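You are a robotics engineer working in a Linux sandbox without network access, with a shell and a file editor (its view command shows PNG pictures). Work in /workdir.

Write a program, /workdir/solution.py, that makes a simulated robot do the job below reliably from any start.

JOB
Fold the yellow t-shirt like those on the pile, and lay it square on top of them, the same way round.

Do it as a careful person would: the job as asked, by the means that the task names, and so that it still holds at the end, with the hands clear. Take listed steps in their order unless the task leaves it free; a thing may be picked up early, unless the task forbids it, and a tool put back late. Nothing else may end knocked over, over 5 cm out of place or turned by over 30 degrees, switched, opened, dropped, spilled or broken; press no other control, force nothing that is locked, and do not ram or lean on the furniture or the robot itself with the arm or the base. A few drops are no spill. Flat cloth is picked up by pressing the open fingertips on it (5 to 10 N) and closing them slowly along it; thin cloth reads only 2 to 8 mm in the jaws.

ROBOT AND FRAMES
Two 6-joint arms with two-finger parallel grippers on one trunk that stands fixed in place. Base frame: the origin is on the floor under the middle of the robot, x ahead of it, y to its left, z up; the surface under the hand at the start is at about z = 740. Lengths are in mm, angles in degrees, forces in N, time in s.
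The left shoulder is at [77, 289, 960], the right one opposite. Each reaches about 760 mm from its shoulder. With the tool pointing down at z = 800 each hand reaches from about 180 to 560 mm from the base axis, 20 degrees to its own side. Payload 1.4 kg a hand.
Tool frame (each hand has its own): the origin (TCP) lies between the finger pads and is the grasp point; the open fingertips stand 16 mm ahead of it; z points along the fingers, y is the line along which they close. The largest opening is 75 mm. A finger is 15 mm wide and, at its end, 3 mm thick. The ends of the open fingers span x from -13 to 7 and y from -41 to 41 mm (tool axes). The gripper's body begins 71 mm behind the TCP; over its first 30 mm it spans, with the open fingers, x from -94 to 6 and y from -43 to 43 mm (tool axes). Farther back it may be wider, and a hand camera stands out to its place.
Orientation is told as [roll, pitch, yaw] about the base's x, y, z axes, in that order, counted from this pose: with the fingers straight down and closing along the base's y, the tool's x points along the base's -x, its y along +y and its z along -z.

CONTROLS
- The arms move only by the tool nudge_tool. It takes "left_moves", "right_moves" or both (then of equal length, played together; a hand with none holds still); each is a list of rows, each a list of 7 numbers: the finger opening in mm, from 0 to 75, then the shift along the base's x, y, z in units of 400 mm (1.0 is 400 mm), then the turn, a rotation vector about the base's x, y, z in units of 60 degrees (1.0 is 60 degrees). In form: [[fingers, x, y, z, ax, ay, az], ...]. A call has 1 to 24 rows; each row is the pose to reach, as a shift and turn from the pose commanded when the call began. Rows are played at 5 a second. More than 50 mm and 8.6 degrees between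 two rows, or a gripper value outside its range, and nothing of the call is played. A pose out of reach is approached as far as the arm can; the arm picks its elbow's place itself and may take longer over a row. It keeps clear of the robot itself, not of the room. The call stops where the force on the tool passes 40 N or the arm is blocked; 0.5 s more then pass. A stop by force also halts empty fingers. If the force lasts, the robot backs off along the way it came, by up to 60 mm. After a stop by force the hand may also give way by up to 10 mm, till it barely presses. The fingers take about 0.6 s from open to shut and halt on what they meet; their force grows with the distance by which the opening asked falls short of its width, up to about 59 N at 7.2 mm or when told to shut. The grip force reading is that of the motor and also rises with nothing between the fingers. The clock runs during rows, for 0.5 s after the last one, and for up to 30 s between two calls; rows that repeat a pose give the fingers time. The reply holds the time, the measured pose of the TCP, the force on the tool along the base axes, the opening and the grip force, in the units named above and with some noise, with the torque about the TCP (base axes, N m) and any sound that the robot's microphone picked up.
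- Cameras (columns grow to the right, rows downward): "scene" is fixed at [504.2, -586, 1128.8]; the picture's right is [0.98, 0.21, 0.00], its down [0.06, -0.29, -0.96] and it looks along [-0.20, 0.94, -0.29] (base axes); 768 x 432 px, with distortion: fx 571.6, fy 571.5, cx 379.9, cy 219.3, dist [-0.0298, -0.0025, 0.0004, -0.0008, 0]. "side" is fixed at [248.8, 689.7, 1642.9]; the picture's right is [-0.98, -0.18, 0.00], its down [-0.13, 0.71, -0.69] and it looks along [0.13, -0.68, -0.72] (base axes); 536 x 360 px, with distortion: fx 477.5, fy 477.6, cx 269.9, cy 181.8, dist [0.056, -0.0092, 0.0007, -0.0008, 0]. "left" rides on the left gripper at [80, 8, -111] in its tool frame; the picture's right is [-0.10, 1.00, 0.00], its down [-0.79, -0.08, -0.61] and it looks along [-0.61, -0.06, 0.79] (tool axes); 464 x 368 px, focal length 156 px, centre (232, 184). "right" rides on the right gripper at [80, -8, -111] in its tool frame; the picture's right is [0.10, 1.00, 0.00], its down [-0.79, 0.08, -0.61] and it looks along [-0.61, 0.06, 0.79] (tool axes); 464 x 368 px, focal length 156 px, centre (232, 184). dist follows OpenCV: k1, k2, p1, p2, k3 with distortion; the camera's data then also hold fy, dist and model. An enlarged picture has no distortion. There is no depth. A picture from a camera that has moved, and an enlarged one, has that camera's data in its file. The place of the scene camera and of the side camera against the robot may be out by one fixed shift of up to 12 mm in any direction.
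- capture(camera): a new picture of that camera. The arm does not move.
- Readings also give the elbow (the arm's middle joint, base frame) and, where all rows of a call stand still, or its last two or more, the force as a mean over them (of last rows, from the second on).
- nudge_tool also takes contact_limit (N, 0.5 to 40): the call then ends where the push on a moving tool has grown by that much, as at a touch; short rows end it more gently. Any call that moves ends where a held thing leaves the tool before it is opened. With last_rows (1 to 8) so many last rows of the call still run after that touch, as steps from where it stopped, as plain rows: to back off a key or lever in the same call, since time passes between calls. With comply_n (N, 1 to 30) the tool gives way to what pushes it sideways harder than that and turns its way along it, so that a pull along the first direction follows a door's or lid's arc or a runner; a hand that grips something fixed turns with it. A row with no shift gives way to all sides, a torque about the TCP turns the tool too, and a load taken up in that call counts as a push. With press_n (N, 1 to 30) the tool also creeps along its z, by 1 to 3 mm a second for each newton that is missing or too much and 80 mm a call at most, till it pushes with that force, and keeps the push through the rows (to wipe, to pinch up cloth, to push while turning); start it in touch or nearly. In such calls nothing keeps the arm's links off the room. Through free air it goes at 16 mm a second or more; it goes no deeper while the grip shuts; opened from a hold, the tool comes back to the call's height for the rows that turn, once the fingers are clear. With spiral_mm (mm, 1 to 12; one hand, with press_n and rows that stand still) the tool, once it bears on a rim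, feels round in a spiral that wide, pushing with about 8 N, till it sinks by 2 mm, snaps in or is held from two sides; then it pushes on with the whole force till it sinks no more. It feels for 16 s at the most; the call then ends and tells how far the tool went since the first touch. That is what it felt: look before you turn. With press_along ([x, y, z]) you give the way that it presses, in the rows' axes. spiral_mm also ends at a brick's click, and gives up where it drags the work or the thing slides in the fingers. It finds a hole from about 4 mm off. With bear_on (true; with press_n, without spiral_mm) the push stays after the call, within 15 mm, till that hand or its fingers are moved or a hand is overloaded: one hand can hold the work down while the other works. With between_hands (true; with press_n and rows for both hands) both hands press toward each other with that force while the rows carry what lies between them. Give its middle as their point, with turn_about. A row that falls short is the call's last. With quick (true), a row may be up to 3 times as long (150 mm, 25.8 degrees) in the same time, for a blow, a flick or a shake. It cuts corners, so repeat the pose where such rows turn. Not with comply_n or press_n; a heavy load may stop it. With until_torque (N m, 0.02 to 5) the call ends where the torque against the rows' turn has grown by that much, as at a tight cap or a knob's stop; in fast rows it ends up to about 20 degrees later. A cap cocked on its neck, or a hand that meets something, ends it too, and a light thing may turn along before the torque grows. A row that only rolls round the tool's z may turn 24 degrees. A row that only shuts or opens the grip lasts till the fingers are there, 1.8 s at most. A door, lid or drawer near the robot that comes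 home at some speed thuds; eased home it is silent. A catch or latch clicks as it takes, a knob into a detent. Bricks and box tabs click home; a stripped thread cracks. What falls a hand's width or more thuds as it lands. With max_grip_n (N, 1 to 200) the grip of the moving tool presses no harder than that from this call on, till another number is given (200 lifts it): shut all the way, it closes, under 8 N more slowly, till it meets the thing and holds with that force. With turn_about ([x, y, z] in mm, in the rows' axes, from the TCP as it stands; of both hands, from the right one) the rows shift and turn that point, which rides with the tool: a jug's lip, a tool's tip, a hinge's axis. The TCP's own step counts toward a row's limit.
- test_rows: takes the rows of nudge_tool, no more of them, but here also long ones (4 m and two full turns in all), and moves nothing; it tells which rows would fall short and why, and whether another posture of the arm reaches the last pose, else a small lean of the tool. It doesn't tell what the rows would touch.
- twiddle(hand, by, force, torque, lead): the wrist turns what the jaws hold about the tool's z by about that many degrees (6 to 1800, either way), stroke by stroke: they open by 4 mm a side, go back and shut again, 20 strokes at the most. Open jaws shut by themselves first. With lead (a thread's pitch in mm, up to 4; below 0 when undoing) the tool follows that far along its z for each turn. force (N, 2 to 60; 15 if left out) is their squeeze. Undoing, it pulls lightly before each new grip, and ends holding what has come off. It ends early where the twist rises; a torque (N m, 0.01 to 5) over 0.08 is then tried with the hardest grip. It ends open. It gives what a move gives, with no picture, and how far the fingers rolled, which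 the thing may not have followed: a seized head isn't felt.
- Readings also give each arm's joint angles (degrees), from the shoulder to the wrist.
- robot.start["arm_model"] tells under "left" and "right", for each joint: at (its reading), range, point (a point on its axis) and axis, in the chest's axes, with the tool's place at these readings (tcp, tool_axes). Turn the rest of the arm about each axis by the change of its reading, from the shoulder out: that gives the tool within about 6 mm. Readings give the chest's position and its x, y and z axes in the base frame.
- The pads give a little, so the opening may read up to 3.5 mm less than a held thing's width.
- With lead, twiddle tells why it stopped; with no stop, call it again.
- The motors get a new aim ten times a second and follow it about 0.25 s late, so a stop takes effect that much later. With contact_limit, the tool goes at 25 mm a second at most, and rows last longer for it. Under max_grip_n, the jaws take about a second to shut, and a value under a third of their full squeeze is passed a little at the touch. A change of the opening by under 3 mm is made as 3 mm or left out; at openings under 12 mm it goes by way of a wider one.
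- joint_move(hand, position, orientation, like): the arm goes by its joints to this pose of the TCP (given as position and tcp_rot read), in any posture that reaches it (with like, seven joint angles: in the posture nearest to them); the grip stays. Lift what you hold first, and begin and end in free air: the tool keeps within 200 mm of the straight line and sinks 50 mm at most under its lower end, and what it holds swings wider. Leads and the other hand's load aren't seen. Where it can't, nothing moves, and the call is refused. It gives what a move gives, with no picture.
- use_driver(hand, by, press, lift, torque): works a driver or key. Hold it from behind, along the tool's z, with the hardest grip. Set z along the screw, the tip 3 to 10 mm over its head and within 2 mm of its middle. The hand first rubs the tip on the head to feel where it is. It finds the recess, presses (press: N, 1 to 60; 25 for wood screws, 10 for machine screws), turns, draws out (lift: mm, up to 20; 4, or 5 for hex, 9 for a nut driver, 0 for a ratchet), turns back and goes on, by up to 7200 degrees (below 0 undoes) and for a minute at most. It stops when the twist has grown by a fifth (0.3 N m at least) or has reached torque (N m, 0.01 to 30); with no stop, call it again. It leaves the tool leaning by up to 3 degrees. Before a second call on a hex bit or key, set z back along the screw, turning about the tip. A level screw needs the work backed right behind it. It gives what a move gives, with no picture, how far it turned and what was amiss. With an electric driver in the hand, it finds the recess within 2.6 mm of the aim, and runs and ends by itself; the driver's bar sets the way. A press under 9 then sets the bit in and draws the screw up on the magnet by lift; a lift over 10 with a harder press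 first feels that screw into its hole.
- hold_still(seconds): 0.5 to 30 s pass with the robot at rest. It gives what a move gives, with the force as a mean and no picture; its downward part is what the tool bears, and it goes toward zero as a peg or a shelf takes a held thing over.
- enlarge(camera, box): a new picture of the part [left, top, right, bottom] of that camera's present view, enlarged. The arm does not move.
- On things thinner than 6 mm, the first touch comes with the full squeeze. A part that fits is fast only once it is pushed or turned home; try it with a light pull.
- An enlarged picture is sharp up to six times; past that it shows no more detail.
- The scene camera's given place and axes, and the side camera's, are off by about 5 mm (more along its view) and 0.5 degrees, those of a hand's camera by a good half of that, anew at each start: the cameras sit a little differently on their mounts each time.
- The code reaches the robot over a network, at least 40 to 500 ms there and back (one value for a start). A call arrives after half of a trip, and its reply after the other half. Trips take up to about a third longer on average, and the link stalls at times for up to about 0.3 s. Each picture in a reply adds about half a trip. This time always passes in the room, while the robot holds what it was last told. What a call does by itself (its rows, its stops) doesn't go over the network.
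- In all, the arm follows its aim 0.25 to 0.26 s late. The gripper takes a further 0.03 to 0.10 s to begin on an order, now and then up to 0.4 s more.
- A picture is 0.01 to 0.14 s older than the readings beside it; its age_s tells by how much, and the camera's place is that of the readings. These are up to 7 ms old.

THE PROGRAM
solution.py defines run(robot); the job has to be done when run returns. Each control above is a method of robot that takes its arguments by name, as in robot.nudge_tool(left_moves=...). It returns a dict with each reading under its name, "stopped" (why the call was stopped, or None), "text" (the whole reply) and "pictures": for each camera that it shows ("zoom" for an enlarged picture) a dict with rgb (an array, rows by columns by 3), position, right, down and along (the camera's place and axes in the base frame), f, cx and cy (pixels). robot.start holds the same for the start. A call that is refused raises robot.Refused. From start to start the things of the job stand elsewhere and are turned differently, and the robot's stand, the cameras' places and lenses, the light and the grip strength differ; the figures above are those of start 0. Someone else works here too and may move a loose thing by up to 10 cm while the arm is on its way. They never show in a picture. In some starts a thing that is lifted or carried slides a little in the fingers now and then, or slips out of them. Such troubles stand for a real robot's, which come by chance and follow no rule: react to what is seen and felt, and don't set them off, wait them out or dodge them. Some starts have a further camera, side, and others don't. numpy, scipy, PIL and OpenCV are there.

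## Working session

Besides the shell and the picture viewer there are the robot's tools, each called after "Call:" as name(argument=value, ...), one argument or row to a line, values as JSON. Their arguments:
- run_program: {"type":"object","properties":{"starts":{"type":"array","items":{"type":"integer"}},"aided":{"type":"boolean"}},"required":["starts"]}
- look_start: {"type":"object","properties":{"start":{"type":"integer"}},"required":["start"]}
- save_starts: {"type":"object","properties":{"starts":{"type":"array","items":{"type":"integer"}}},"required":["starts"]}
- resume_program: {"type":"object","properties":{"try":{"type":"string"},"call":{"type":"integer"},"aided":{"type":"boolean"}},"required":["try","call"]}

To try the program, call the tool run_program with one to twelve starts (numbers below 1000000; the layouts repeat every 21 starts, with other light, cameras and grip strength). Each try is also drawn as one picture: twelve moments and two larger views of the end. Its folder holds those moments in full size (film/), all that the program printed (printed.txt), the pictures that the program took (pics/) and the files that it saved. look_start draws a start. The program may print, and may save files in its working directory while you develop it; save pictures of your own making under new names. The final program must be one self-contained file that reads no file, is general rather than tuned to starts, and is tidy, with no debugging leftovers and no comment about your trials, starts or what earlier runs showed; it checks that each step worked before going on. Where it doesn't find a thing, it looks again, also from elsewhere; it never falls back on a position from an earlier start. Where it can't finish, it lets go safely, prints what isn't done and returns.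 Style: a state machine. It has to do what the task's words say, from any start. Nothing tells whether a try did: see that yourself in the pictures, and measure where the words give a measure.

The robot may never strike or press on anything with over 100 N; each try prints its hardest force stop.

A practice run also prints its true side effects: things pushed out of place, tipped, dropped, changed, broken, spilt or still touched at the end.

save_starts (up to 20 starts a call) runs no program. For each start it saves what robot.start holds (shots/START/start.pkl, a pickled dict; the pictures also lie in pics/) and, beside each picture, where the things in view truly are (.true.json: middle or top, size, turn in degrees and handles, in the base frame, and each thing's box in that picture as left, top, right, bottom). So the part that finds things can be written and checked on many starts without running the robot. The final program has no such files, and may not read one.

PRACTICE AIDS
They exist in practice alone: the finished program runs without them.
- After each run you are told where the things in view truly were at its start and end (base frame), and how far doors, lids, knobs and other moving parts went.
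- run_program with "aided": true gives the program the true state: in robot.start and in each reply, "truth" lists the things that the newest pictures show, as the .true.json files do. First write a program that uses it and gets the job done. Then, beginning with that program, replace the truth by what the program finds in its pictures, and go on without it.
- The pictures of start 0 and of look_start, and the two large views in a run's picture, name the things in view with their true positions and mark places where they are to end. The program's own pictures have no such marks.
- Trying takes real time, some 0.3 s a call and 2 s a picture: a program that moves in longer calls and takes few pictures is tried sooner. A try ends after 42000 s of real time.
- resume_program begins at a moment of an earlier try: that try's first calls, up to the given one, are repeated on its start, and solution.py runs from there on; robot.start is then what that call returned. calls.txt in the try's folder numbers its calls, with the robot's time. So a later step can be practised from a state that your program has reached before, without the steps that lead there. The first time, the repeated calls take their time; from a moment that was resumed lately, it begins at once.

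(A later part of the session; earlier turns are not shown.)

View /workdir/dev/m_scene.png

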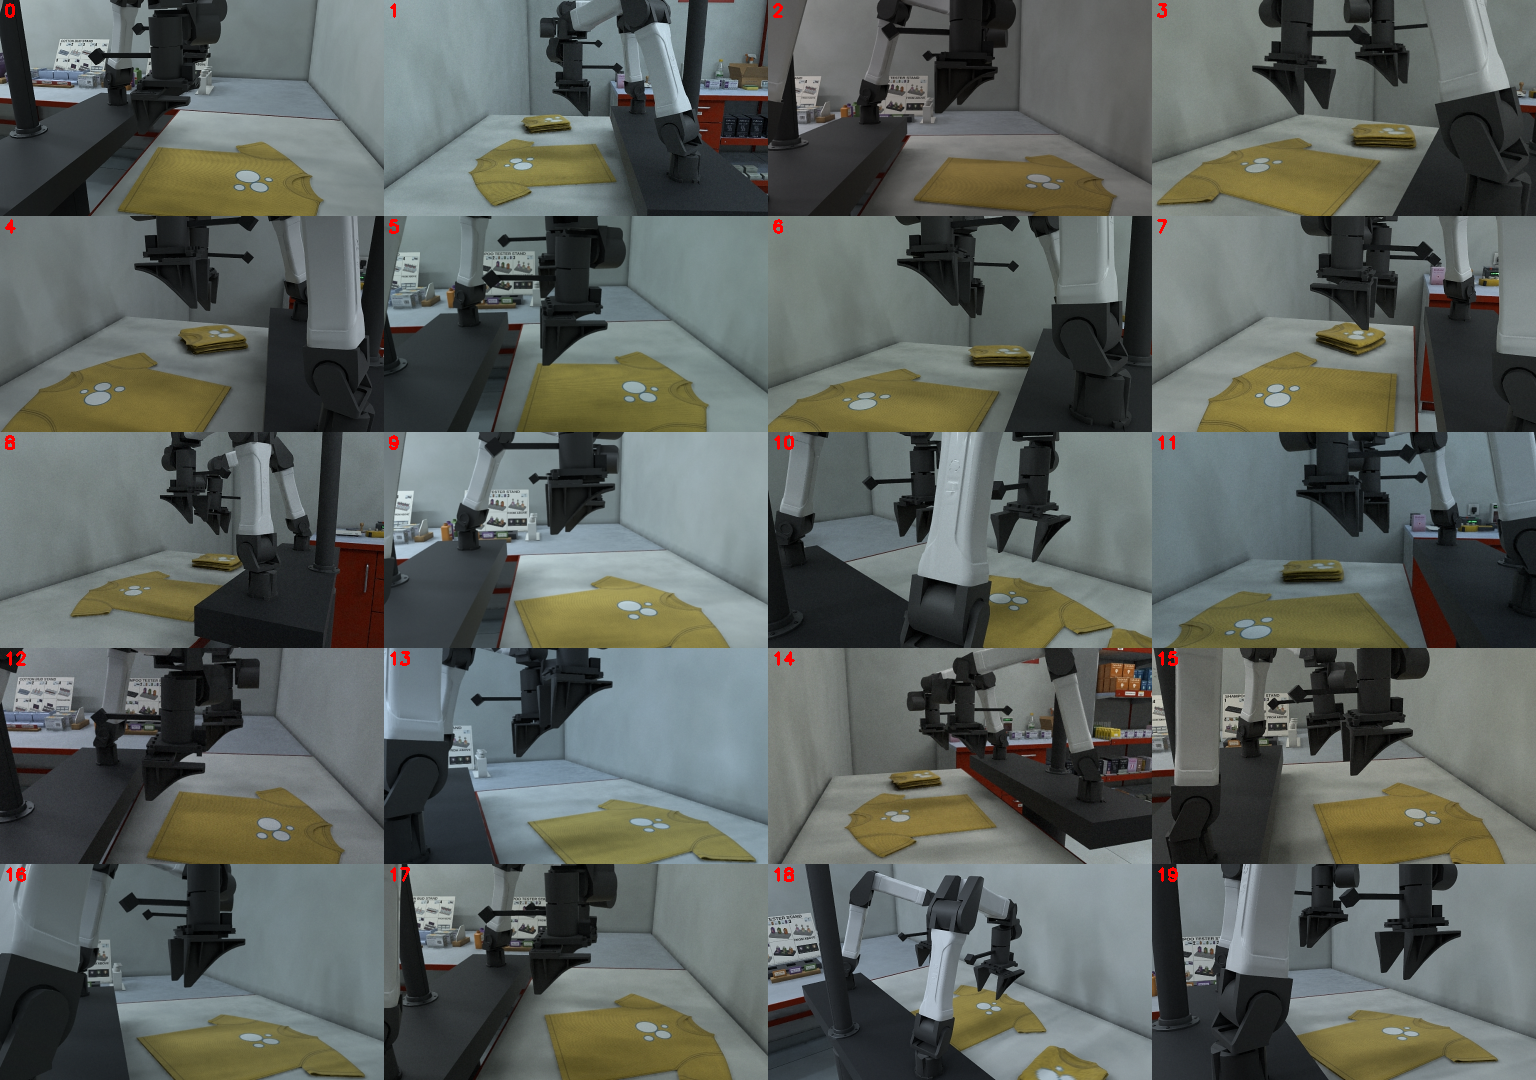

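View /workdir/dev/m_side.png

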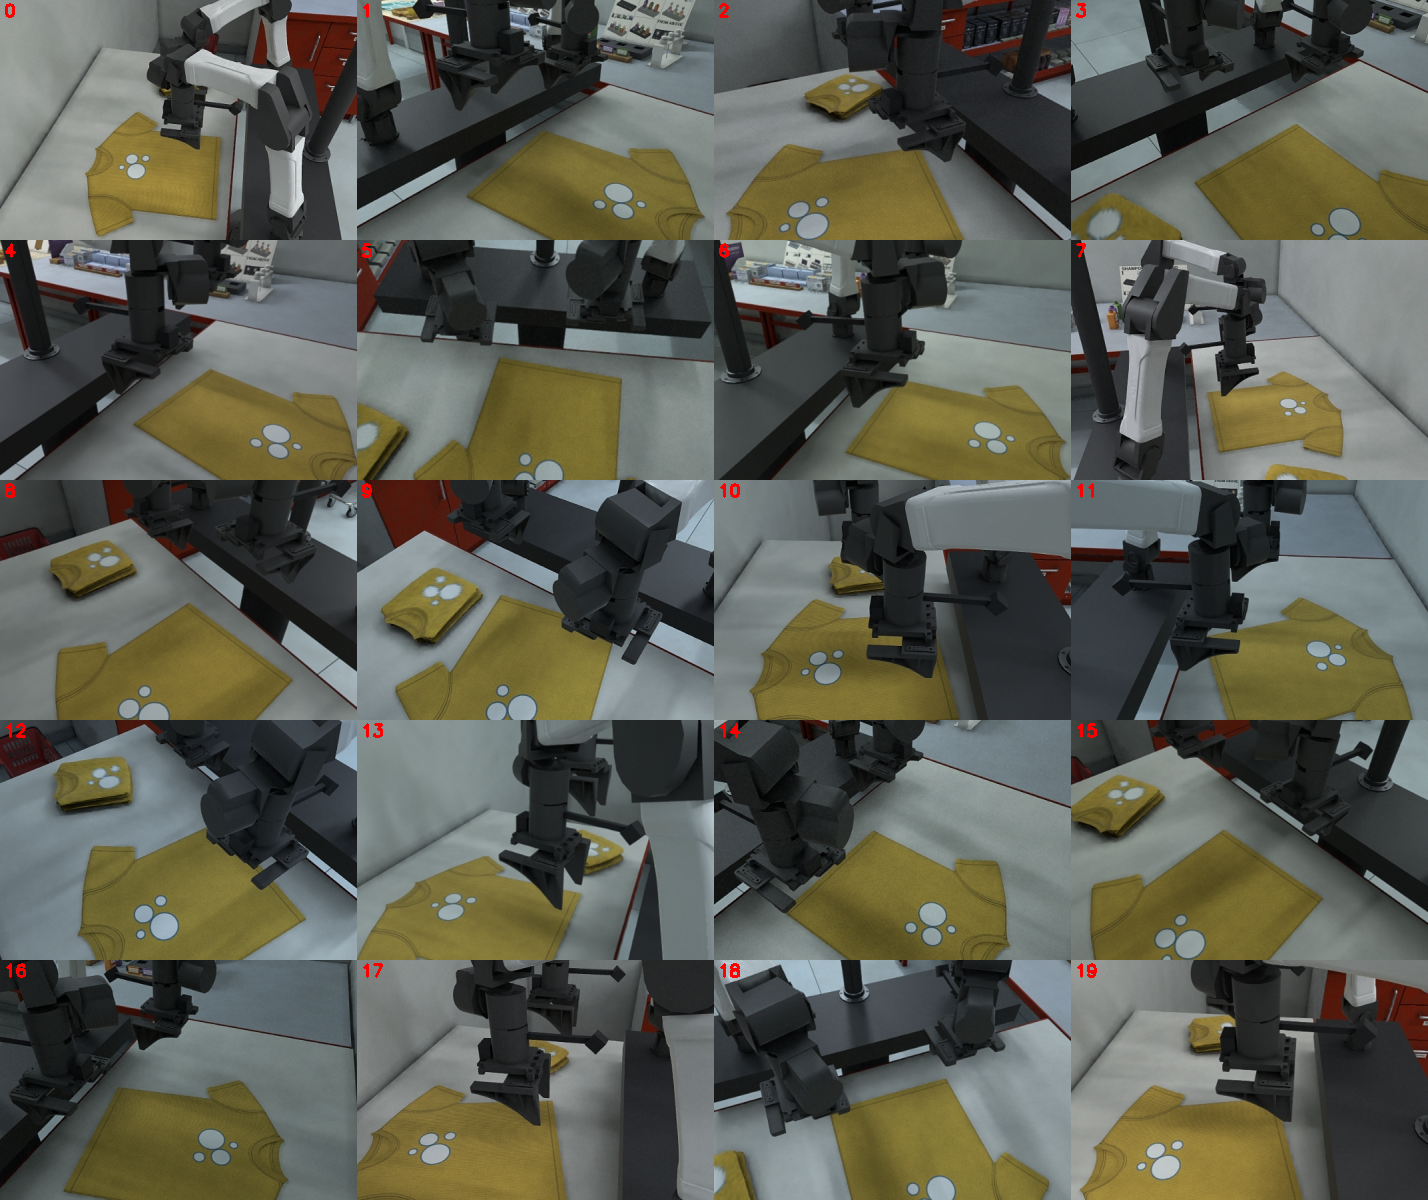

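View /workdir/dev/m_right.png

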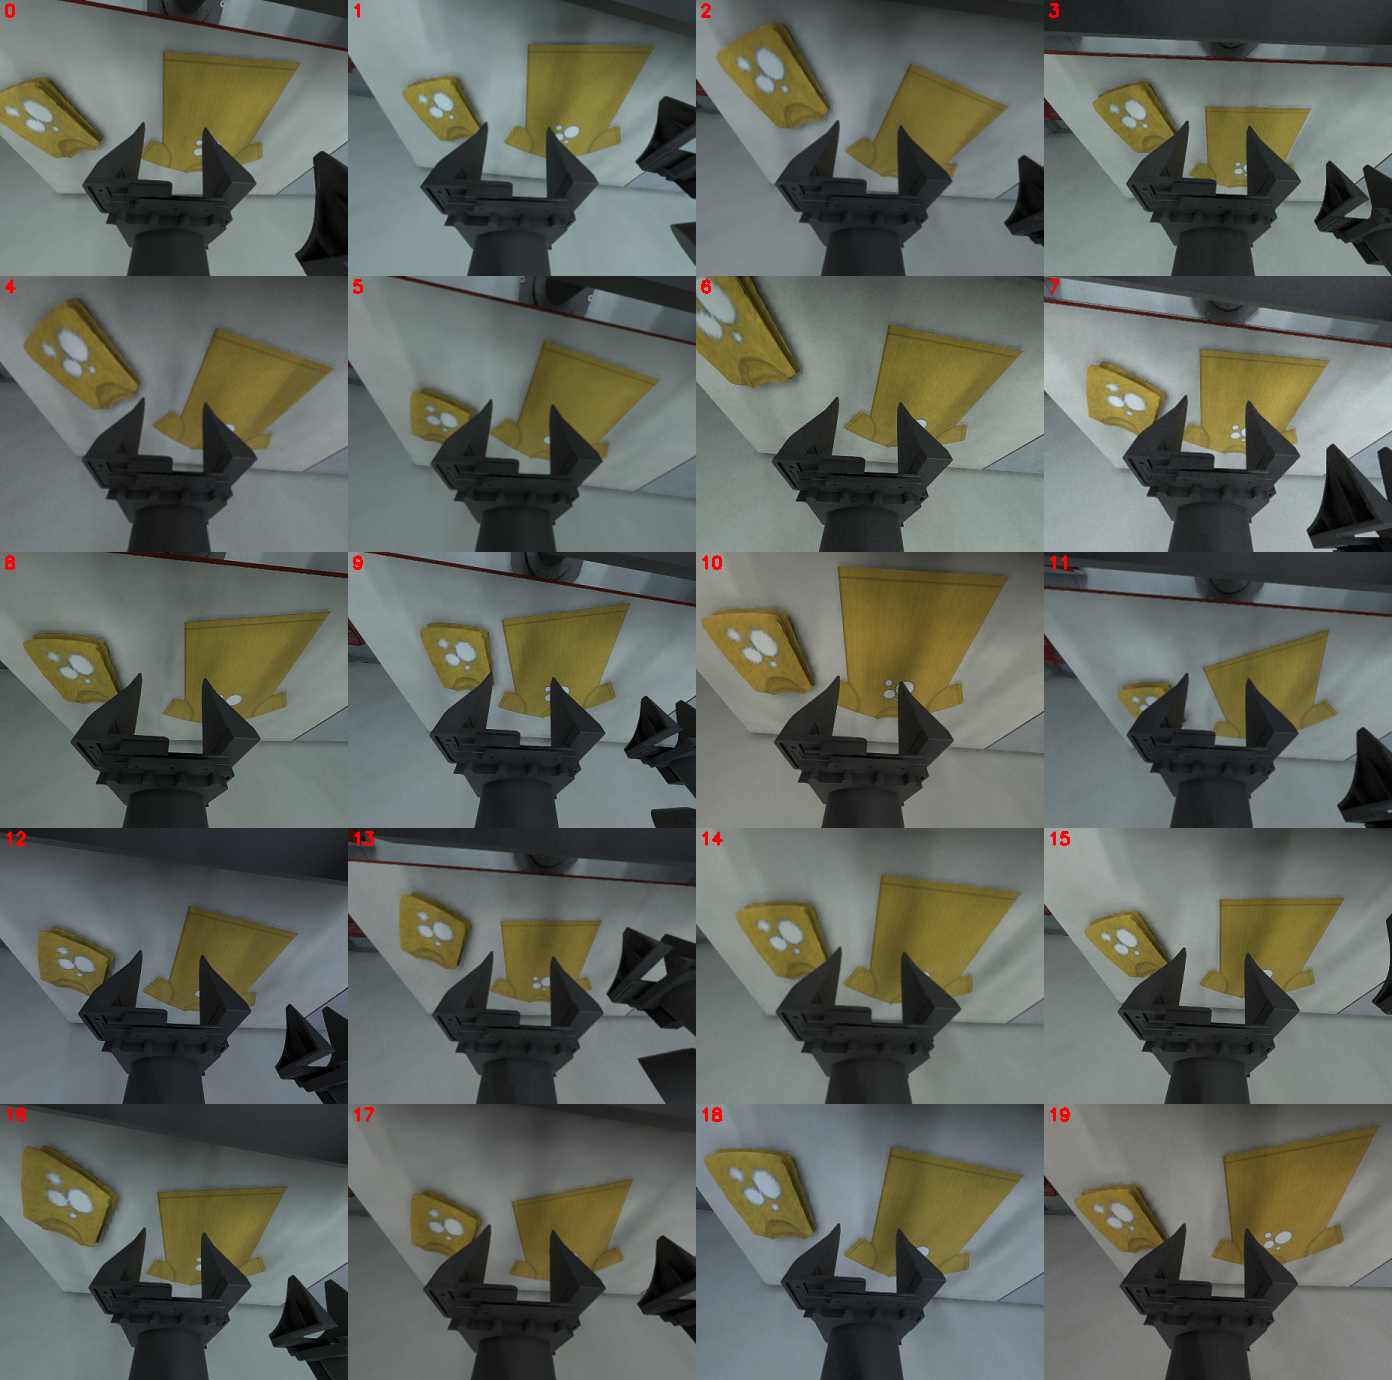

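```bash
cd /workdir; cat > solution.py <<'E'
import numpy as np, cv2, os, time, sys, pickle
def run(robot):
    print(os.getcwd(), os.listdir('.'), sys.version)
    print([m for m in dir(robot) if not m.startswith('_')])
    s=robot.start
    print(s.keys()); print(s.get('truth'))
    t=time.time()
    r=robot.nudge_tool(right_moves=[[75,0.02*k,-0.1*k,0.01*k,0,0,0] for k in range(1,4)],left_moves=[[75,0.02*k,0.05*k,0.03*k,0,0,0] for k in range(1,4)])
    print(time.time()-t,r['text'],list(r['pictures']),r.keys()); print(r.get('truth'))
    t=time.time()
    r=robot.capture(camera='right'); print(time.time()-t,r['text'],list(r['pictures']))
    t=time.time()
    r=robot.enlarge(camera='right',box=[132,20,332,220]); print(time.time()-t,r['text'],{k:(v if k!='rgb' else v.shape) for k,v in r['pictures']['zoom'].items()})
    r=robot.enlarge(camera='side',box=[100,150,360,360]); print(time.time()-t,r['text'],{k:(v if k!='rgb' else v.shape) for k,v in r['pictures']['zoom'].items()})
    r=robot.enlarge(camera='left',box=[0,0,464,368]); print(time.time()-t,r['text'],{k:(v if k!='rgb' else v.shape) for k,v in r['pictures']['zoom'].items()})
    t=time.time()
    r=robot.hold_still(seconds=2); print(time.time()-t,r['text'])
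    r=robot.test_rows(right_moves=[[75,0.5,0,-0.4,0,0,0],[75,0.8,0,-0.4,0,0,0]]); print(r)
E
```

```text
(no output)
```

Call:
run_program(
  starts=[0],
  aided=true,
)

```text
start 0: the program ran to its end; ended at 6 s after 7 calls; force stops 0; side effects: none; picture: runs/004_start0/film.png
truly, at the start (base frame, mm): yellow t-shirt middle [469.0, 71.0, 742.0], its own corners (two of the hem, then the upper outer ends) [[229.0, 225.0, 742.0], [247.0, -107.0, 742.0], [597.0, -175.0, 743.0], [571.0, 329.0, 743.0]], the middle of its top edge [672.0, 82.0, 742.0], 100% lying open; folded yellow t-shirt middle [460.0, -406.0, 771.0], turned -65.0 degrees; folded yellow t-shirt middle [457.0, -405.0, 750.0], turned -67.0 degrees
truly, at the end (base frame, mm): yellow t-shirt middle [469.0, 71.0, 742.0], its own corners (two of the hem, then the upper outer ends) [[229.0, 225.0, 742.0], [247.0, -107.0, 742.0], [597.0, -175.0, 743.0], [571.0, 329.0, 743.0]], the middle of its top edge [672.0, 82.0, 742.0], 100% lying open; folded yellow t-shirt middle [460.0, -406.0, 771.0], turned -65.0 degrees; folded yellow t-shirt middle [457.0, -405.0, 750.0], turned -67.0 degrees
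: 0.103, 'rgb': (368, 464, 3)}
1.9991521835327148 1.71 times; it has an f, cx and cy of its own {'position': array([ 248.8,  689.7, 1642.9]), 'right': array([-0.9832, -0.1827,  0.    ]), 'down': array([-0.1318,  0.7093, -0.6924]), 'along': array([ 0.1265, -0.6808, -0.7215]), 'f': 818.7, 'cx': 335.3, 'cy': 54.4, 'age_s': 0.106, 'rgb': (357, 536, 3)}
2.799355983734131 1.00 times; it has an f, cx and cy of its own {'position': array([ 253.9,  183.2, 1132.8]), 'right': array([ 0.1031,  0.9947, -0.0121]), 'down': array([ 0.79  , -0.0745,  0.6086]), 'along': array([ 0.6044, -0.0723, -0.7934]), 'f': 155.8, 'cx': 232.0, 'cy': 184.0, 'age_s': 0.087, 'rgb': (368, 464, 3)}
4.304146766662598 time: 5.3
left_position: [333.8, 173.3, 1021.7]
left_tcp_rot: [-0.8, 0.3, -0.5]
left_ft_force: [-3.6, -0.8, -5.0]
left_mean force: [-3.72, 0.66, -4.03]
left_moment: [-0.02, -0.11, 0.11]
left_finger_gap: 75.1
left_grip_force: 0.0
left_joint angles: [21.4, 16.4, 0.0, 76.3, 87.3, 89.2, 20.9]
left_elbow: [148.0, 266.1, 1213.1]
right_position: [351.1, -207.8, 958.6]
right_tcp_rot: [-0.5, -0.5, 0.2]
right_ft_force: [7.6, 2.0, 2.0]
right_mean force: [6.67, 2.1, 1.48]
right_moment: [-0.02, -0.06, -0.07]
right_finger_gap: 75.1
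right_grip_force: 0.1
right_joint angles: [15.7, 16.4, 0.0, 90.6, 72.7, 90.6, 15.5]
right_elbow: [151.1, -274.1, 1212.9]
chest position: [-0.1, 0.1, 960.1]
chest axes: [[1.0, 0.0, 0.0], [0.0, 1.0, 0.0], [0.0, 0.0, 1.0]]
{'stopped': None, 'text': "right hand would fall short: row 1, 2 (row 1: the arm can't take that pose from this posture; short by 11.0 mm and 0.0 degrees; no clear posture reaches the last pose from here)", 'right hand would fall short': "row 1, 2 (row 1: the arm can't take that pose from this posture; short by 11.0 mm and 0.0 degrees; no clear posture reaches the last pose from here)", 'truth': [{'name': 'yellow t-shirt', 'centre': [469.0, 71.0, 742.0], 'corners': [[247.0, -107.0, 742.0], [597.0, -175.0, 743.0], [571.0, 329.0, 743.0], [229.0, 225.0, 742.0]], 'top_z': 748.0, 'own_corners': [[229.0, 225.0, 742.0], [247.0, -107.0, 742.0], [597.0, -175.0, 743.0], [571.0, 329.0, 743.0]], 'lies_open': 1.0, 'neck': [672.0, 82.0, 742.0]}, {'name': 'folded yellow t-shirt', 'centre': [460.0, -406.0, 771.0], 'size': [189.0, 229.0, 21.0], 'yaw': -65.0, 'tilt': 0, 'foot_top_z': [761.0, 782.0]}, {'name': 'folded yellow t-shirt', 'centre': [457.0, -405.0, 750.0], 'size': [189.0, 229.0, 21.0], 'yaw': -67.0, 'tilt': 0, 'foot_top_z': [738.0, 762.0]}], 'pictures': {}}
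```

```bash
cd /workdir; ls -R runs/004_start0; cut -c1-700 runs/004_start0/printed.txt | head -40; cat runs/004_start0/calls.txt
```

```text
runs/004_start0:
calls.txt
film
film.png
pics
printed.txt
solution.py

runs/004_start0/film:
00_0s.png
01_0s.png
02_0s.png
03_5s.png
04_5s.png
05_5s.png
06_5s.png
07_5s.png
08_5s.png
09_6s.png
10_6s.png
11_6s.png

runs/004_start0/pics:
000_left.json
000_left.png
000_right.json
000_right.png
000_scene.json
000_scene.png
000_side.json
000_side.png
002_right.json
002_right.png
003_zoom.json
003_zoom.png
004_zoom.json
004_zoom.png
005_zoom.json
005_zoom.png
/workdir/runs/004_start0 ['.link', 'solution.py', 'printed.txt', 'pics'] 3.13.15 (main, Aug  5 2026, 12:25:43) [GCC 15.3.0]
['Refused', 'start']
dict_keys(['stopped', 'text', 'time', 'left_position', 'left_tcp_rot', 'left_ft_force', 'left_moment', 'left_finger_gap', 'left_grip_force', 'left_joint angles', 'left_elbow', 'right_position', 'right_tcp_rot', 'right_ft_force', 'right_moment', 'right_finger_gap', 'right_grip_force', 'right_joint angles', 'right_elbow', 'chest position', 'chest axes', 'truth', 'pictures', 'arm_model'])
[{'name': 'yellow t-shirt', 'centre': [469.0, 71.0, 742.0], 'corners': [[247.0, -107.0, 742.0], [597.0, -175.0, 743.0], [571.0, 329.0, 743.0], [229.0, 225.0, 742.0]], 'top_z': 748.0, 'own_corners': [[229.0, 225.0, 742.0], [247.0, -107.0, 742.0], [597.0, -175.0, 743.0], [571.0, 329.0, 743.0]], 'lies_open': 1.0, 'neck': [672.0, 82.0, 742.0]}, {'name': 'folded yellow t-shirt', 'centre': [460.0, -406.0, 771.0], 'size': [189.0, 229.0, 21.0], 'yaw': -65.0, 'tilt': 0, 'foot_top_z': [761.0, 782.0]}, {'name': 'folded yellow t-shirt', 'centre': [457.0, -405.0, 750.0], 'size': [189.0, 229.0, 21.0], 'yaw': -67.0, 'tilt': 0, 'foot_top_z': [738.0, 762.0]}]
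2.663038969039917 time: 1.3
left_position: [335.7, 171.5, 1020.5]
left_tcp_rot: [-1.0, -0.2, 0.3]
left_ft_force: [-3.0, 1.0, -4.2]
left_moment: [-0.02, -0.05, 0.09]
left_finger_gap: 75.1
left_grip_force: 0.0
left_joint angles: [21.5, 16.4, 0.0, 76.5, 86.6, 89.2, 21.8]
left_elbow: [147.9, 265.1, 1213.0]
right_position: [351.7, -206.0, 958.9]
right_tcp_rot: [-0.5, -0.6, -1.2]
right_ft_force: [6.2, 1.0, 2.0]
right_moment: [0.11, -0.06, -0.05]
right_finger_gap: 75.1
right_grip_force: 0.0
right_joint angles: [15.8, 16.4, 0.0, 90.5, 72.7, 90.6, 17.0]
right_elbow: [151.1, -274.1, 1212.9]
left joints allow a turn about the tool's z of: [0.0, -100.0]
right joints allow a turn about the tool's z of: [100.0, -140.0]
chest position: [-0.1, 0.1, 960.1]
chest axes: [[1.0, 0.0, 0.0], [0.0, 1.0, 0.0], [0.0, 0.0, 1.0]] [] dict_keys(['stopped', 'text', 'time', 'left_position', 'left_tcp_rot', 'left_ft_force', 'left_moment', 'left_finger_gap', 'left_grip_force', 'left_joint angles', 'left_elbow', 'right_position', 'right_tcp_rot', 'right_ft_force', 'right_moment', 'right_finger_gap', 'right_grip_force', 'right_joint angles', 'right_elbow', "left joints allow a turn about the tool's z of", "right joints allow a turn about the tool's z of", 'chest position', 'chest axes', 'truth', 'pictures'])
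[{'name': 'yellow t-shirt', 'centre': [469.0, 71.0, 742.0], 'corners': [[247.0, -107.0, 742.0], [597.0, -175.0, 743.0], [571.0, 329.0, 743.0], [229.0, 225.0, 742.0]], 'top_z': 748.0, 'own_corners': [[229.0, 225.0, 742.0], [247.0, -107.0, 742.0], [597.0, -175.0, 743.0], [571.0, 329.0, 743.0]], 'lies_open': 1.0, 'neck': [672.0, 82.0, 742.0]}, {'name': 'folded yellow t-shirt', 'centre': [460.0, -406.0, 771.0], 'size': [189.0, 229.0, 21.0], 'yaw': -65.0, 'tilt': 0, 'foot_top_z': [761.0, 782.0]}, {'name': 'folded yellow t-shirt', 'centre': [457.0, -405.0, 750.0], 'size': [189.0, 229.0, 21.0], 'yaw': -67.0, 'tilt': 0, 'foot_top_z': [738.0, 762.0]}]
1.0009009838104248 taken ['right']
0.9908039569854736 1.84 times; it has an f, cx and cy of its own {'position': array([ 270.2, -214.3, 1069.5]), 'right': array([-0.1033,  0.9946, -0.0077]), 'down': array([0.7801, 0.0858, 0.6197]), 'along': array([ 0.617 ,  0.058 , -0.7848]), 'f': 286.8, 'cx': 232.0, 'cy': 301.8, 'age_s': 0.103, 'rgb': (368, 464, 3)}
1.9991521835327148 1.71 times; it has an f, cx and cy of its own {'position': array([ 248.8,  689.7, 1642.9]), 'right': array([-0.9832, -0.1827,  0.    ]), 'down': array([-0.1318,  0.7093, -0.6924]), 'along': array([ 0.1265, -0.6808, -0.7215]), 'f': 818.7, 'cx': 335.3, 'cy': 54.4, 'age_s': 0.106, 'rgb': (357, 536, 3)}
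2.799355983734131 1.00 times; it has an f, cx and cy of its own {'position': array([ 253.9,  183.2, 1132.8]), 'right': array([ 0.1031,  0.9947, -0.0121]), 'down': array([ 0.79  , -0.0745,  0.6086]), 'along': array([ 0.6044, -0.0723, -0.7934]), 'f': 155.8, 'cx': 232.0, 'cy': 184.0, 'age_s': 0.087, 'rgb': (368, 464, 3)}
4.304146766662598 time: 5.3
left_position: [333.8, 173.3, 1021.7]
left_tcp_rot: [-0.8, 0.3, -0.5]
left_ft_force: [-3.6, -0.8, -5.0]
left_mean force: [-3.72, 0.66, -4.03]
left_moment: [-0.02, -0.11, 0.11]
left_finger_gap: 75.1
left_grip_force: 0.0
left_joint angles: [21.4, 16.4, 0.0, 76.3, 87.3, 89.2, 20.9]
left_elbow: [148.0, 266.1, 1213.1]
1 1.3 s nudge_tool
2 1.5 s capture
3 1.9 s enlarge
4 2.2 s enlarge
5 2.5 s enlarge
6 5.3 s hold_still
7 5.5 s test_rows
```

View /workdir/runs/004_start0/film.png

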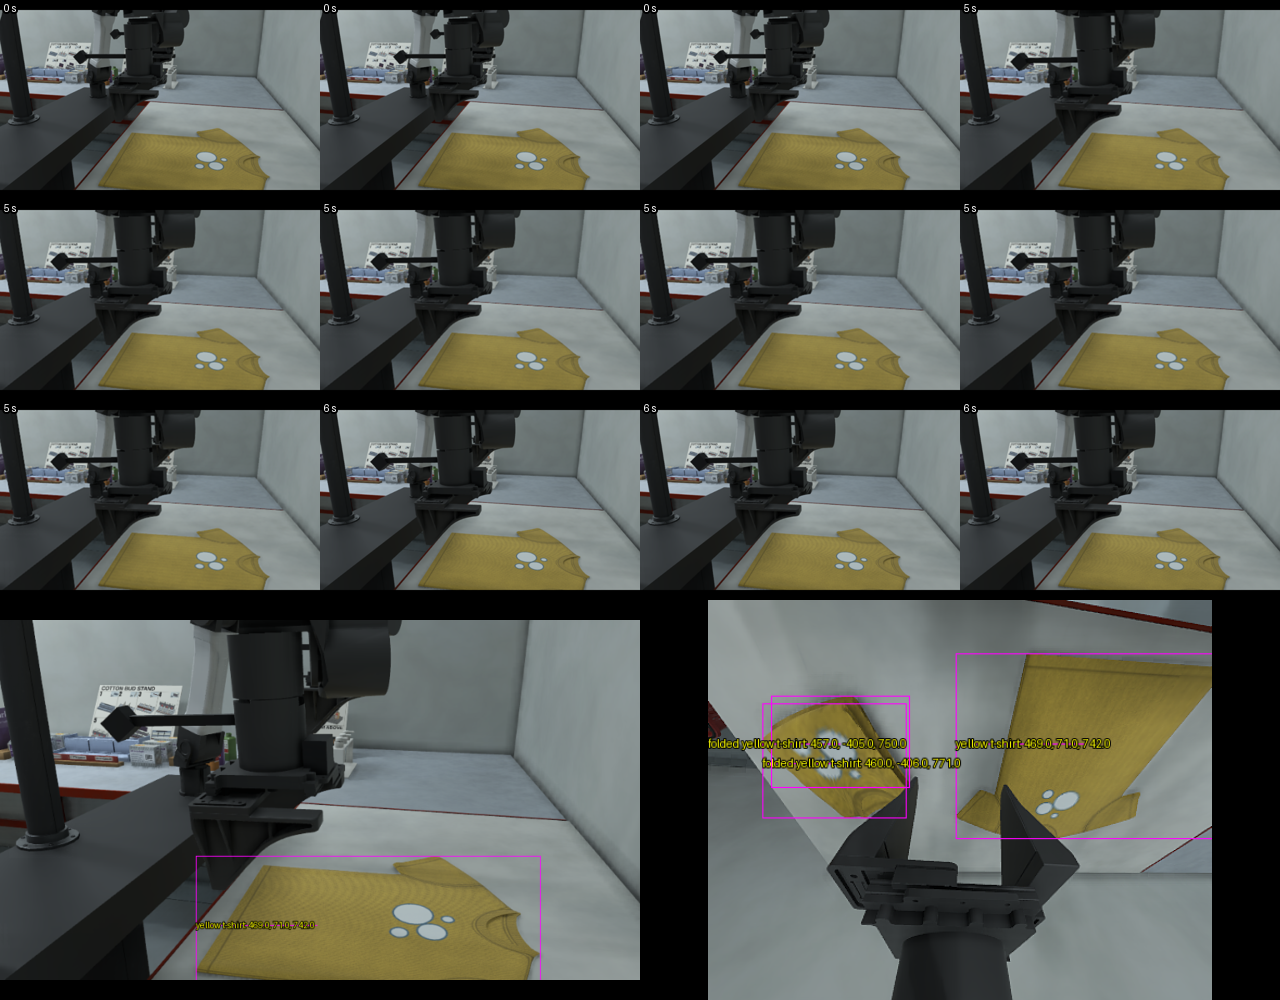

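```bash
cd /workdir; python3 - <<'E'
import cv2,numpy as np,pickle
a=cv2.imread('runs/004_start0/pics/004_zoom.png'); 
b=cv2.imread('runs/004_start0/pics/002_right.png')[60:220,30:210]
c=pickle.load(open('shots/9/start.pkl','rb'))['pictures']['side']['rgb'][100:270,20:210,::-1]
d=pickle.load(open('shots/7/start.pkl','rb'))['pictures']['scene']['rgb'][190:290,300:490,::-1]
o=np.zeros((1000,1400,3),np.uint8)
o[:500,:750]=cv2.resize(a,(750,500),interpolation=cv2.INTER_CUBIC)
o[:500,750:750+562]=cv2.resize(b,(562,500),interpolation=cv2.INTER_CUBIC)
o[500:,:560]=cv2.resize(c,(560,500),interpolation=cv2.INTER_CUBIC)
o[500:942,560:1400]=cv2.resize(d,(840,442),interpolation=cv2.INTER_CUBIC)
cv2.imwrite('dev/t.png',o)
E
```

```text
(no output)
```

View /workdir/dev/t.png

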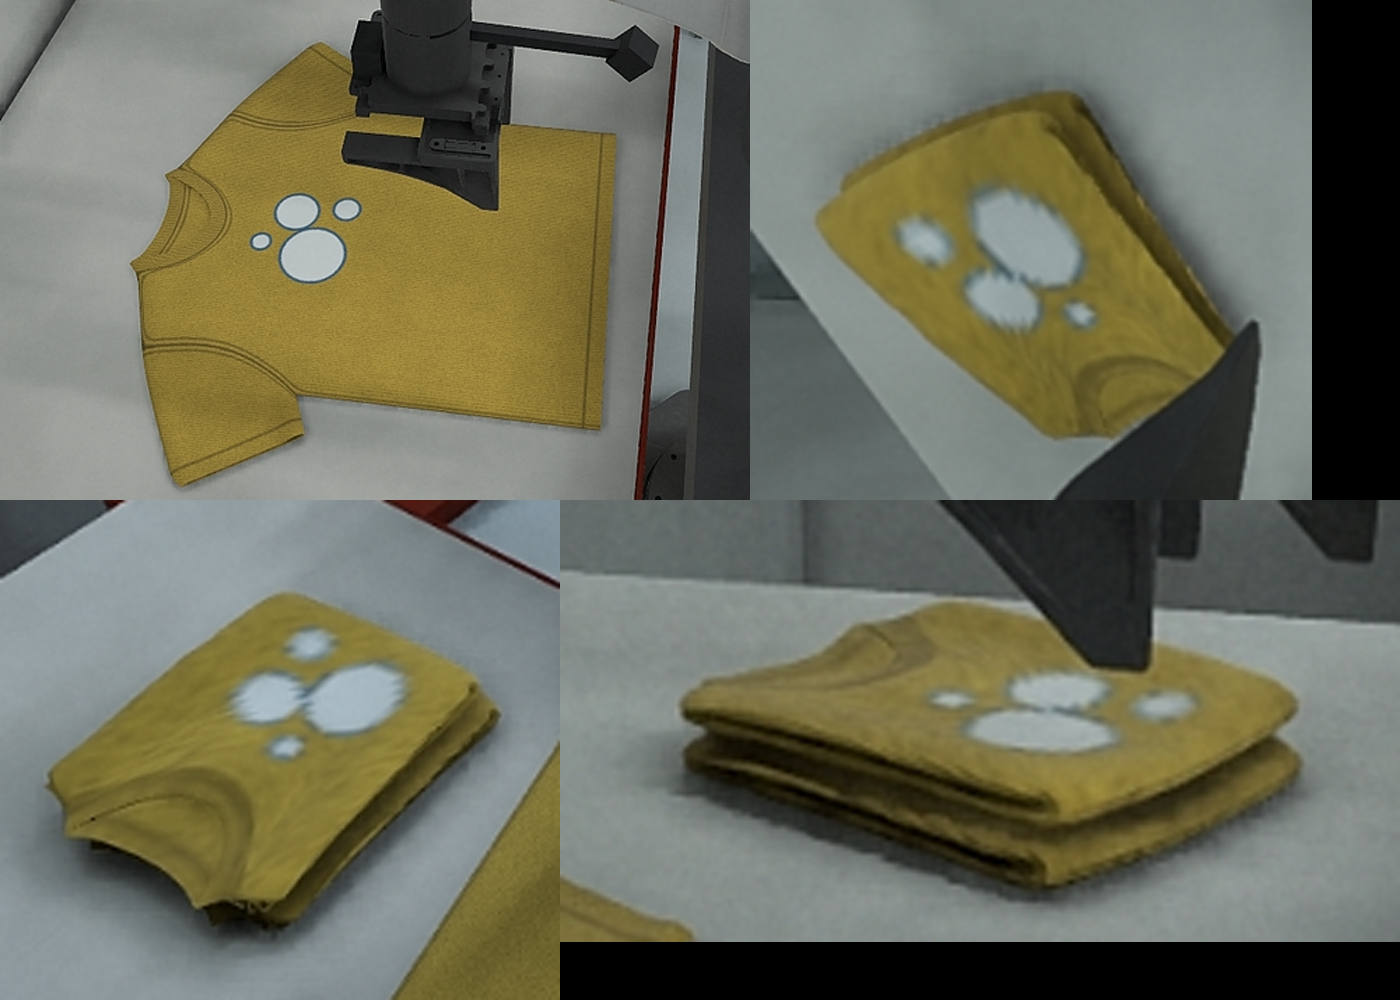

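```bash
cd /workdir; cat > dev/lib0.py <<'E'
import numpy as np, cv2, time, pickle, json
from scipy.spatial.transform import Rotation as Rot, Slerp
np.set_printoptions(precision=1,suppress=True,linewidth=160)
R0=np.diag([-1.,1.,-1.])
HANDS=('left','right')
def rpy(r): return Rot.from_euler('xyz',r,degrees=True).as_matrix()@R0
def ori(yaw=0,pitch=0,roll=0): return rpy([roll,pitch,yaw])
def lean(R,d,a):
    """tilt so that the fingers point toward horizontal direction d by a degrees"""
    d=np.array([d[0],d[1],0.]); d/=np.linalg.norm(d)
    return Rot.from_rotvec(np.cross([0,0,-1.],d)*np.radians(a)).as_matrix()@R
class Bot:
    def __init__(s,robot):
        s.r=robot; s.last=robot.start; s.cmd={}; s.gap={}; s.n=0
        for h in HANDS:
            s.sync(h); s.gap[h]=float(np.clip(s.last[h+'_finger_gap'],0,75))
            if s.gap[h]<12 and s.last[h+'_grip_force']>5: s.gap[h]=0.
    def pos(s,h): return np.array(s.last[h+'_position'],float)
    def rot(s,h): return rpy(s.last[h+'_tcp_rot'])
    def sync(s,h): s.cmd[h]=(s.pos(h),s.rot(h))
    def show(s,tag,hands=HANDS):
        for h in hands:
            L=s.last
            print(f"{tag} t={L['time']} {h} p={s.pos(h)} cmd={s.cmd[h][0]} rot={L[h+'_tcp_rot']} F={L.get(h+'_mean force',L[h+'_ft_force'])} gap={L[h+'_finger_gap']} gf={L[h+'_grip_force']} stop={L['stopped']}")
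    def play(s,seq,**kw):
        n=len(next(iter(seq.values())))
        for i in range(0,n,24):
            a={}
            for h,ps in seq.items():
                p0,Rc=s.cmd[h]
                a[h+'_moves']=[[float(g)]+list(map(float,(p-p0)/400))+list(map(float,Rot.from_matrix(R@Rc.T).as_rotvec(degrees=True)/60)) for p,R,g in ps[i:i+24]]
            s.last=s.r.nudge_tool(**a,**kw)
            for h,ps in seq.items():
                p,R,g=ps[i:i+24][-1]; s.cmd[h]=(p.copy(),R.copy()); s.gap[h]=g
            if s.last['stopped']:
                for h in seq: s.sync(h)
                return False
        return True
    def go(s,step=30,astep=7,hold=0,n=None,**kw):
        """left=/right= list of waypoints (p,R,gap); None keeps"""
        W={h:kw.pop(h) for h in HANDS if h in kw}
        for h in W:
            if isinstance(W[h],tuple): W[h]=[W[h]]
        cur={h:(s.cmd[h][0],s.cmd[h][1],s.gap[h]) for h in W}
        seq={h:[] for h in W}
        for k in range(len(next(iter(W.values())))):
            nx={}
            m=n or 1
            for h in W:
                w=list(W[h][k])+[None]*3
                nx[h]=(cur[h][0] if w[0] is None else np.array(w[0],float),cur[h][1] if w[1] is None else w[1],cur[h][2] if w[2] is None else w[2])
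                m=max(m,int(np.ceil(np.linalg.norm(nx[h][0]-cur[h][0])/step)),int(np.ceil(np.degrees(Rot.from_matrix(nx[h][1]@cur[h][1].T).magnitude())/astep)))
            for h in W:
                rv=Rot.from_matrix(nx[h][1]@cur[h][1].T).as_rotvec()
                for j in range(1,m+1):
                    t=j/m
                    seq[h].append((cur[h][0]*(1-t)+nx[h][0]*t,Rot.from_rotvec(rv*t).as_matrix()@cur[h][1],cur[h][2]*(1-t)+nx[h][2]*t))
            cur=nx
        for h in W: seq[h]+= [seq[h][-1]]*hold
        return s.play(seq,**kw)
    def snap(s,*cams):
        for c in cams: s.r.capture(camera=c)
    def truth(s,tag=''):
        for t in s.last.get('truth',[]):
            if t['name']=='yellow t-shirt': print(tag,{k:v for k,v in t.items() if k not in('name','corners')}); return t
E
cat > dev/e1.py <<'E'
def run(robot):
    b=Bot(robot)
    b.go(right=([300,-300,950],ori(0),75),left=([400,185,800],ori(0),40),step=45); b.show('above')
    for z in (780,770,764,760,756,752,748,744,740,736):
        b.go(left=([400,185,z],),hold=2); b.show('down',['left'])
    b.snap('scene','left')
    b.go(left=(None,None,0),n=8,hold=2); b.show('closed',['left'])
    b.snap('scene','left')
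    for z in (790,840,900,960):
        b.go(left=([400,185,z],),hold=2,step=15); b.show('up',['left'])
        b.snap('scene','side'); b.truth()
    b.snap('right','left')
    b.go(left=([400,260,780],),step=15); b.snap('scene','side')
    b.go(left=(None,None,40),n=3); b.go(left=([300,400,950],)); b.snap('scene','side')
E
cat > dev/mk.sh <<'E'
#!/bin/sh
cat "$@" > /workdir/solution.py; python3 -m py_compile /workdir/solution.py; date
E
chmod +x dev/mk.sh; dev/mk.sh dev/lib0.py dev/e1.py
cat > dev/pm.py <<'E'
import sys,glob,cv2,os,numpy as np,re
# usage: pm.py rundir pattern cols width [from to]
d=sys.argv[1]; pat=sys.argv[2]; cols=int(sys.argv[3]); w=int(sys.argv[4])
if not os.path.isdir(d): d=sorted(glob.glob(f'/workdir/runs/{d}*'))[-1]
fs=[f for f in sorted(glob.glob(d+'/pics/*.png')) if re.search(pat,os.path.basename(f))]
if len(sys.argv)>5: fs=[f for f in fs if int(sys.argv[5])<=int(os.path.basename(f).split('_')[0])<=int(sys.argv[6])]
ims=[cv2.imread(f) for f in fs]
h=max(int(w*i.shape[0]/i.shape[1]) for i in ims)
rows=(len(ims)+cols-1)//cols
o=np.zeros((rows*h,cols*w,3),np.uint8)
for k,(f,im) in enumerate(zip(fs,ims)):
    hh=int(w*im.shape[0]/im.shape[1]); t=cv2.resize(im,(w,hh),interpolation=cv2.INTER_AREA)
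    t=np.clip(t*1.25,0,255).astype(np.uint8)
    cv2.putText(t,os.path.basename(f)[:-4],(4,14),0,0.5,(0,0,255),1)
    o[k//cols*h:k//cols*h+hh,k%cols*w:(k%cols+1)*w]=t
cv2.imwrite('/workdir/dev/t.png',o); print(d,len(fs),o.shape)
E
```

```text
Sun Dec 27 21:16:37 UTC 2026
```

Call:
run_program(
  starts=[0],
  aided=true,
)

```text
start 0: the program ran to its end; ended at 45 s after 37 calls; force stops 0; side effects: none; picture: runs/005_start0/film.png
truly, at the start (base frame, mm): yellow t-shirt middle [469.0, 71.0, 742.0], its own corners (two of the hem, then the upper outer ends) [[229.0, 225.0, 742.0], [247.0, -107.0, 742.0], [597.0, -175.0, 743.0], [571.0, 329.0, 743.0]], the middle of its top edge [672.0, 82.0, 742.0], 100% lying open; folded yellow t-shirt middle [460.0, -406.0, 771.0], turned -65.0 degrees; folded yellow t-shirt middle [457.0, -405.0, 750.0], turned -67.0 degrees
truly, at the end (base frame, mm): yellow t-shirt middle [426.0, 145.0, 752.0], its own corners (two of the hem, then the upper outer ends) [[363.0, 241.0, 741.0], [229.0, 81.0, 742.0], [552.0, -68.0, 742.0], [368.0, 193.0, 741.0]], the middle of its top edge [591.0, 193.0, 742.0], 60% lying open; folded yellow t-shirt middle [460.0, -406.0, 771.0], turned -65.0 degrees; folded yellow t-shirt middle [457.0, -405.0, 750.0], turned -67.0 degrees
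p=[405.6 181.2 775.3] cmd=[400. 185. 764.] rot=[-0.9, -1.0, 0.5] F=[-0.15, -0.41, 2.61] gap=40.0 gf=0.1 stop=None
down t=7.0 left p=[405.5 181.3 770.8] cmd=[400. 185. 760.] rot=[-0.9, -1.0, 0.5] F=[-0.02, -0.4, 2.8] gap=40.0 gf=0.0 stop=None
down t=8.4 left p=[405.4 181.3 766.9] cmd=[400. 185. 756.] rot=[-0.9, -1.0, 0.5] F=[0.17, -0.81, 3.1] gap=40.0 gf=0.0 stop=None
down t=9.7 left p=[404.8 181.1 763.2] cmd=[400. 185. 752.] rot=[-0.9, -1.0, 0.5] F=[-0.02, -0.15, 3.27] gap=40.0 gf=0.0 stop=None
down t=11.1 left p=[404.8 181.1 758.6] cmd=[400. 185. 748.] rot=[-0.9, -0.9, 0.5] F=[-0.19, -0.23, 3.65] gap=40.0 gf=0.0 stop=None
down t=12.4 left p=[404.8 181.2 758.1] cmd=[400. 185. 744.] rot=[-0.9, -0.9, 0.5] F=[-0.64, -0.15, 4.89] gap=40.0 gf=0.0 stop=None
down t=13.7 left p=[404.6 180.9 757.6] cmd=[400. 185. 740.] rot=[-0.9, -0.9, 0.5] F=[-1.36, 0.11, 7.74] gap=40.0 gf=0.2 stop=None
down t=15.1 left p=[404.6 180.9 757.4] cmd=[400. 185. 736.] rot=[-0.9, -0.9, 0.5] F=[-2.27, 0.22, 9.56] gap=40.0 gf=0.0 stop=None
closed t=24.1 left p=[404.9 182.6 756.8] cmd=[400. 185. 736.] rot=[-0.6, -0.9, 0.4] F=[-2.37, 0.42, 10.32] gap=4.4 gf=11.5 stop=None
up t=26.6 left p=[394.2 185.9 777.9] cmd=[400. 185. 790.] rot=[0.1, 1.4, 0.4] F=[0.0, -0.66, -3.92] gap=4.4 gf=11.2 stop=None
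 {'centre': [460.0, 79.0, 744.0], 'top_z': 773.0, 'own_corners': [[230.0, 233.0, 742.0], [245.0, -99.0, 742.0], [591.0, -163.0, 742.0], [543.0, 332.0, 742.0]], 'lies_open': 1.0, 'neck': [662.0, 95.0, 742.0]}
up t=29.3 left p=[394.3 185.9 826.4] cmd=[400. 185. 840.] rot=[0.2, 1.7, 0.4] F=[-0.01, -0.16, -4.61] gap=4.4 gf=11.5 stop=None
 {'centre': [454.0, 90.0, 751.0], 'top_z': 821.0, 'own_corners': [[265.0, 256.0, 742.0], [234.0, -72.0, 742.0], [586.0, -148.0, 742.0], [510.0, 329.0, 742.0]], 'lies_open': 0.95, 'neck': [651.0, 111.0, 742.0]}
up t=31.9 left p=[398.1 185.1 885.4] cmd=[400. 185. 900.] rot=[0.2, 1.7, 0.4] F=[0.28, -0.49, -4.1] gap=4.4 gf=11.6 stop=None
 {'centre': [445.0, 109.0, 766.0], 'top_z': 880.0, 'own_corners': [[356.0, 261.0, 747.0], [226.0, -14.0, 742.0], [573.0, -117.0, 742.0], [433.0, 297.0, 741.0]], 'lies_open': 0.79, 'neck': [628.0, 145.0, 742.0]}
up t=34.5 left p=[398.9 184.5 945.7] cmd=[400. 185. 960.] rot=[0.2, 1.7, 0.3] F=[0.86, -0.42, -3.69] gap=4.4 gf=12.0 stop=None
 {'centre': [430.0, 134.0, 793.0], 'top_z': 940.0, 'own_corners': [[357.0, 217.0, 793.0], [229.0, 81.0, 742.0], [553.0, -68.0, 742.0], [366.0, 201.0, 743.0]], 'lies_open': 0.56, 'neck': [590.0, 193.0, 742.0]}
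```

```bash
cd /workdir; head -8 runs/005_start0/printed.txt; python3 dev/pm.py 005 . 4 400 1 99
```

```text
above t=1.7 left p=[394.3 183.5 806.3] cmd=[400. 185. 800.] rot=[-0.2, 1.2, 1.2] F=[-0.9, 0.3, 0.6] gap=40.0 gf=0.0 stop=None
above t=1.7 right p=[ 299.4 -299.3  949.5] cmd=[ 300. -300.  950.] rot=[-0.9, 1.2, -2.4] F=[5.4, -0.8, 2.3] gap=75.1 gf=0.0 stop=None
down t=3.0 left p=[404.8 181.4 790.6] cmd=[400. 185. 780.] rot=[-0.9, -0.8, 0.5] F=[-0.02, -0.63, 3.01] gap=40.0 gf=0.0 stop=None
down t=4.4 left p=[405.1 181.4 781.1] cmd=[400. 185. 770.] rot=[-0.9, -0.9, 0.5] F=[0.37, -0.8, 3.39] gap=40.0 gf=0.0 stop=None
down t=5.7 left p=[405.6 181.2 775.3] cmd=[400. 185. 764.] rot=[-0.9, -1.0, 0.5] F=[-0.15, -0.41, 2.61] gap=40.0 gf=0.1 stop=None
down t=7.0 left p=[405.5 181.3 770.8] cmd=[400. 185. 760.] rot=[-0.9, -1.0, 0.5] F=[-0.02, -0.4, 2.8] gap=40.0 gf=0.0 stop=None
down t=8.4 left p=[405.4 181.3 766.9] cmd=[400. 185. 756.] rot=[-0.9, -1.0, 0.5] F=[0.17, -0.81, 3.1] gap=40.0 gf=0.0 stop=None
down t=9.7 left p=[404.8 181.1 763.2] cmd=[400. 185. 752.] rot=[-0.9, -1.0, 0.5] F=[-0.02, -0.15, 3.27] gap=40.0 gf=0.0 stop=None
/workdir/runs/005_start0 18 (1585, 1600, 3)
```

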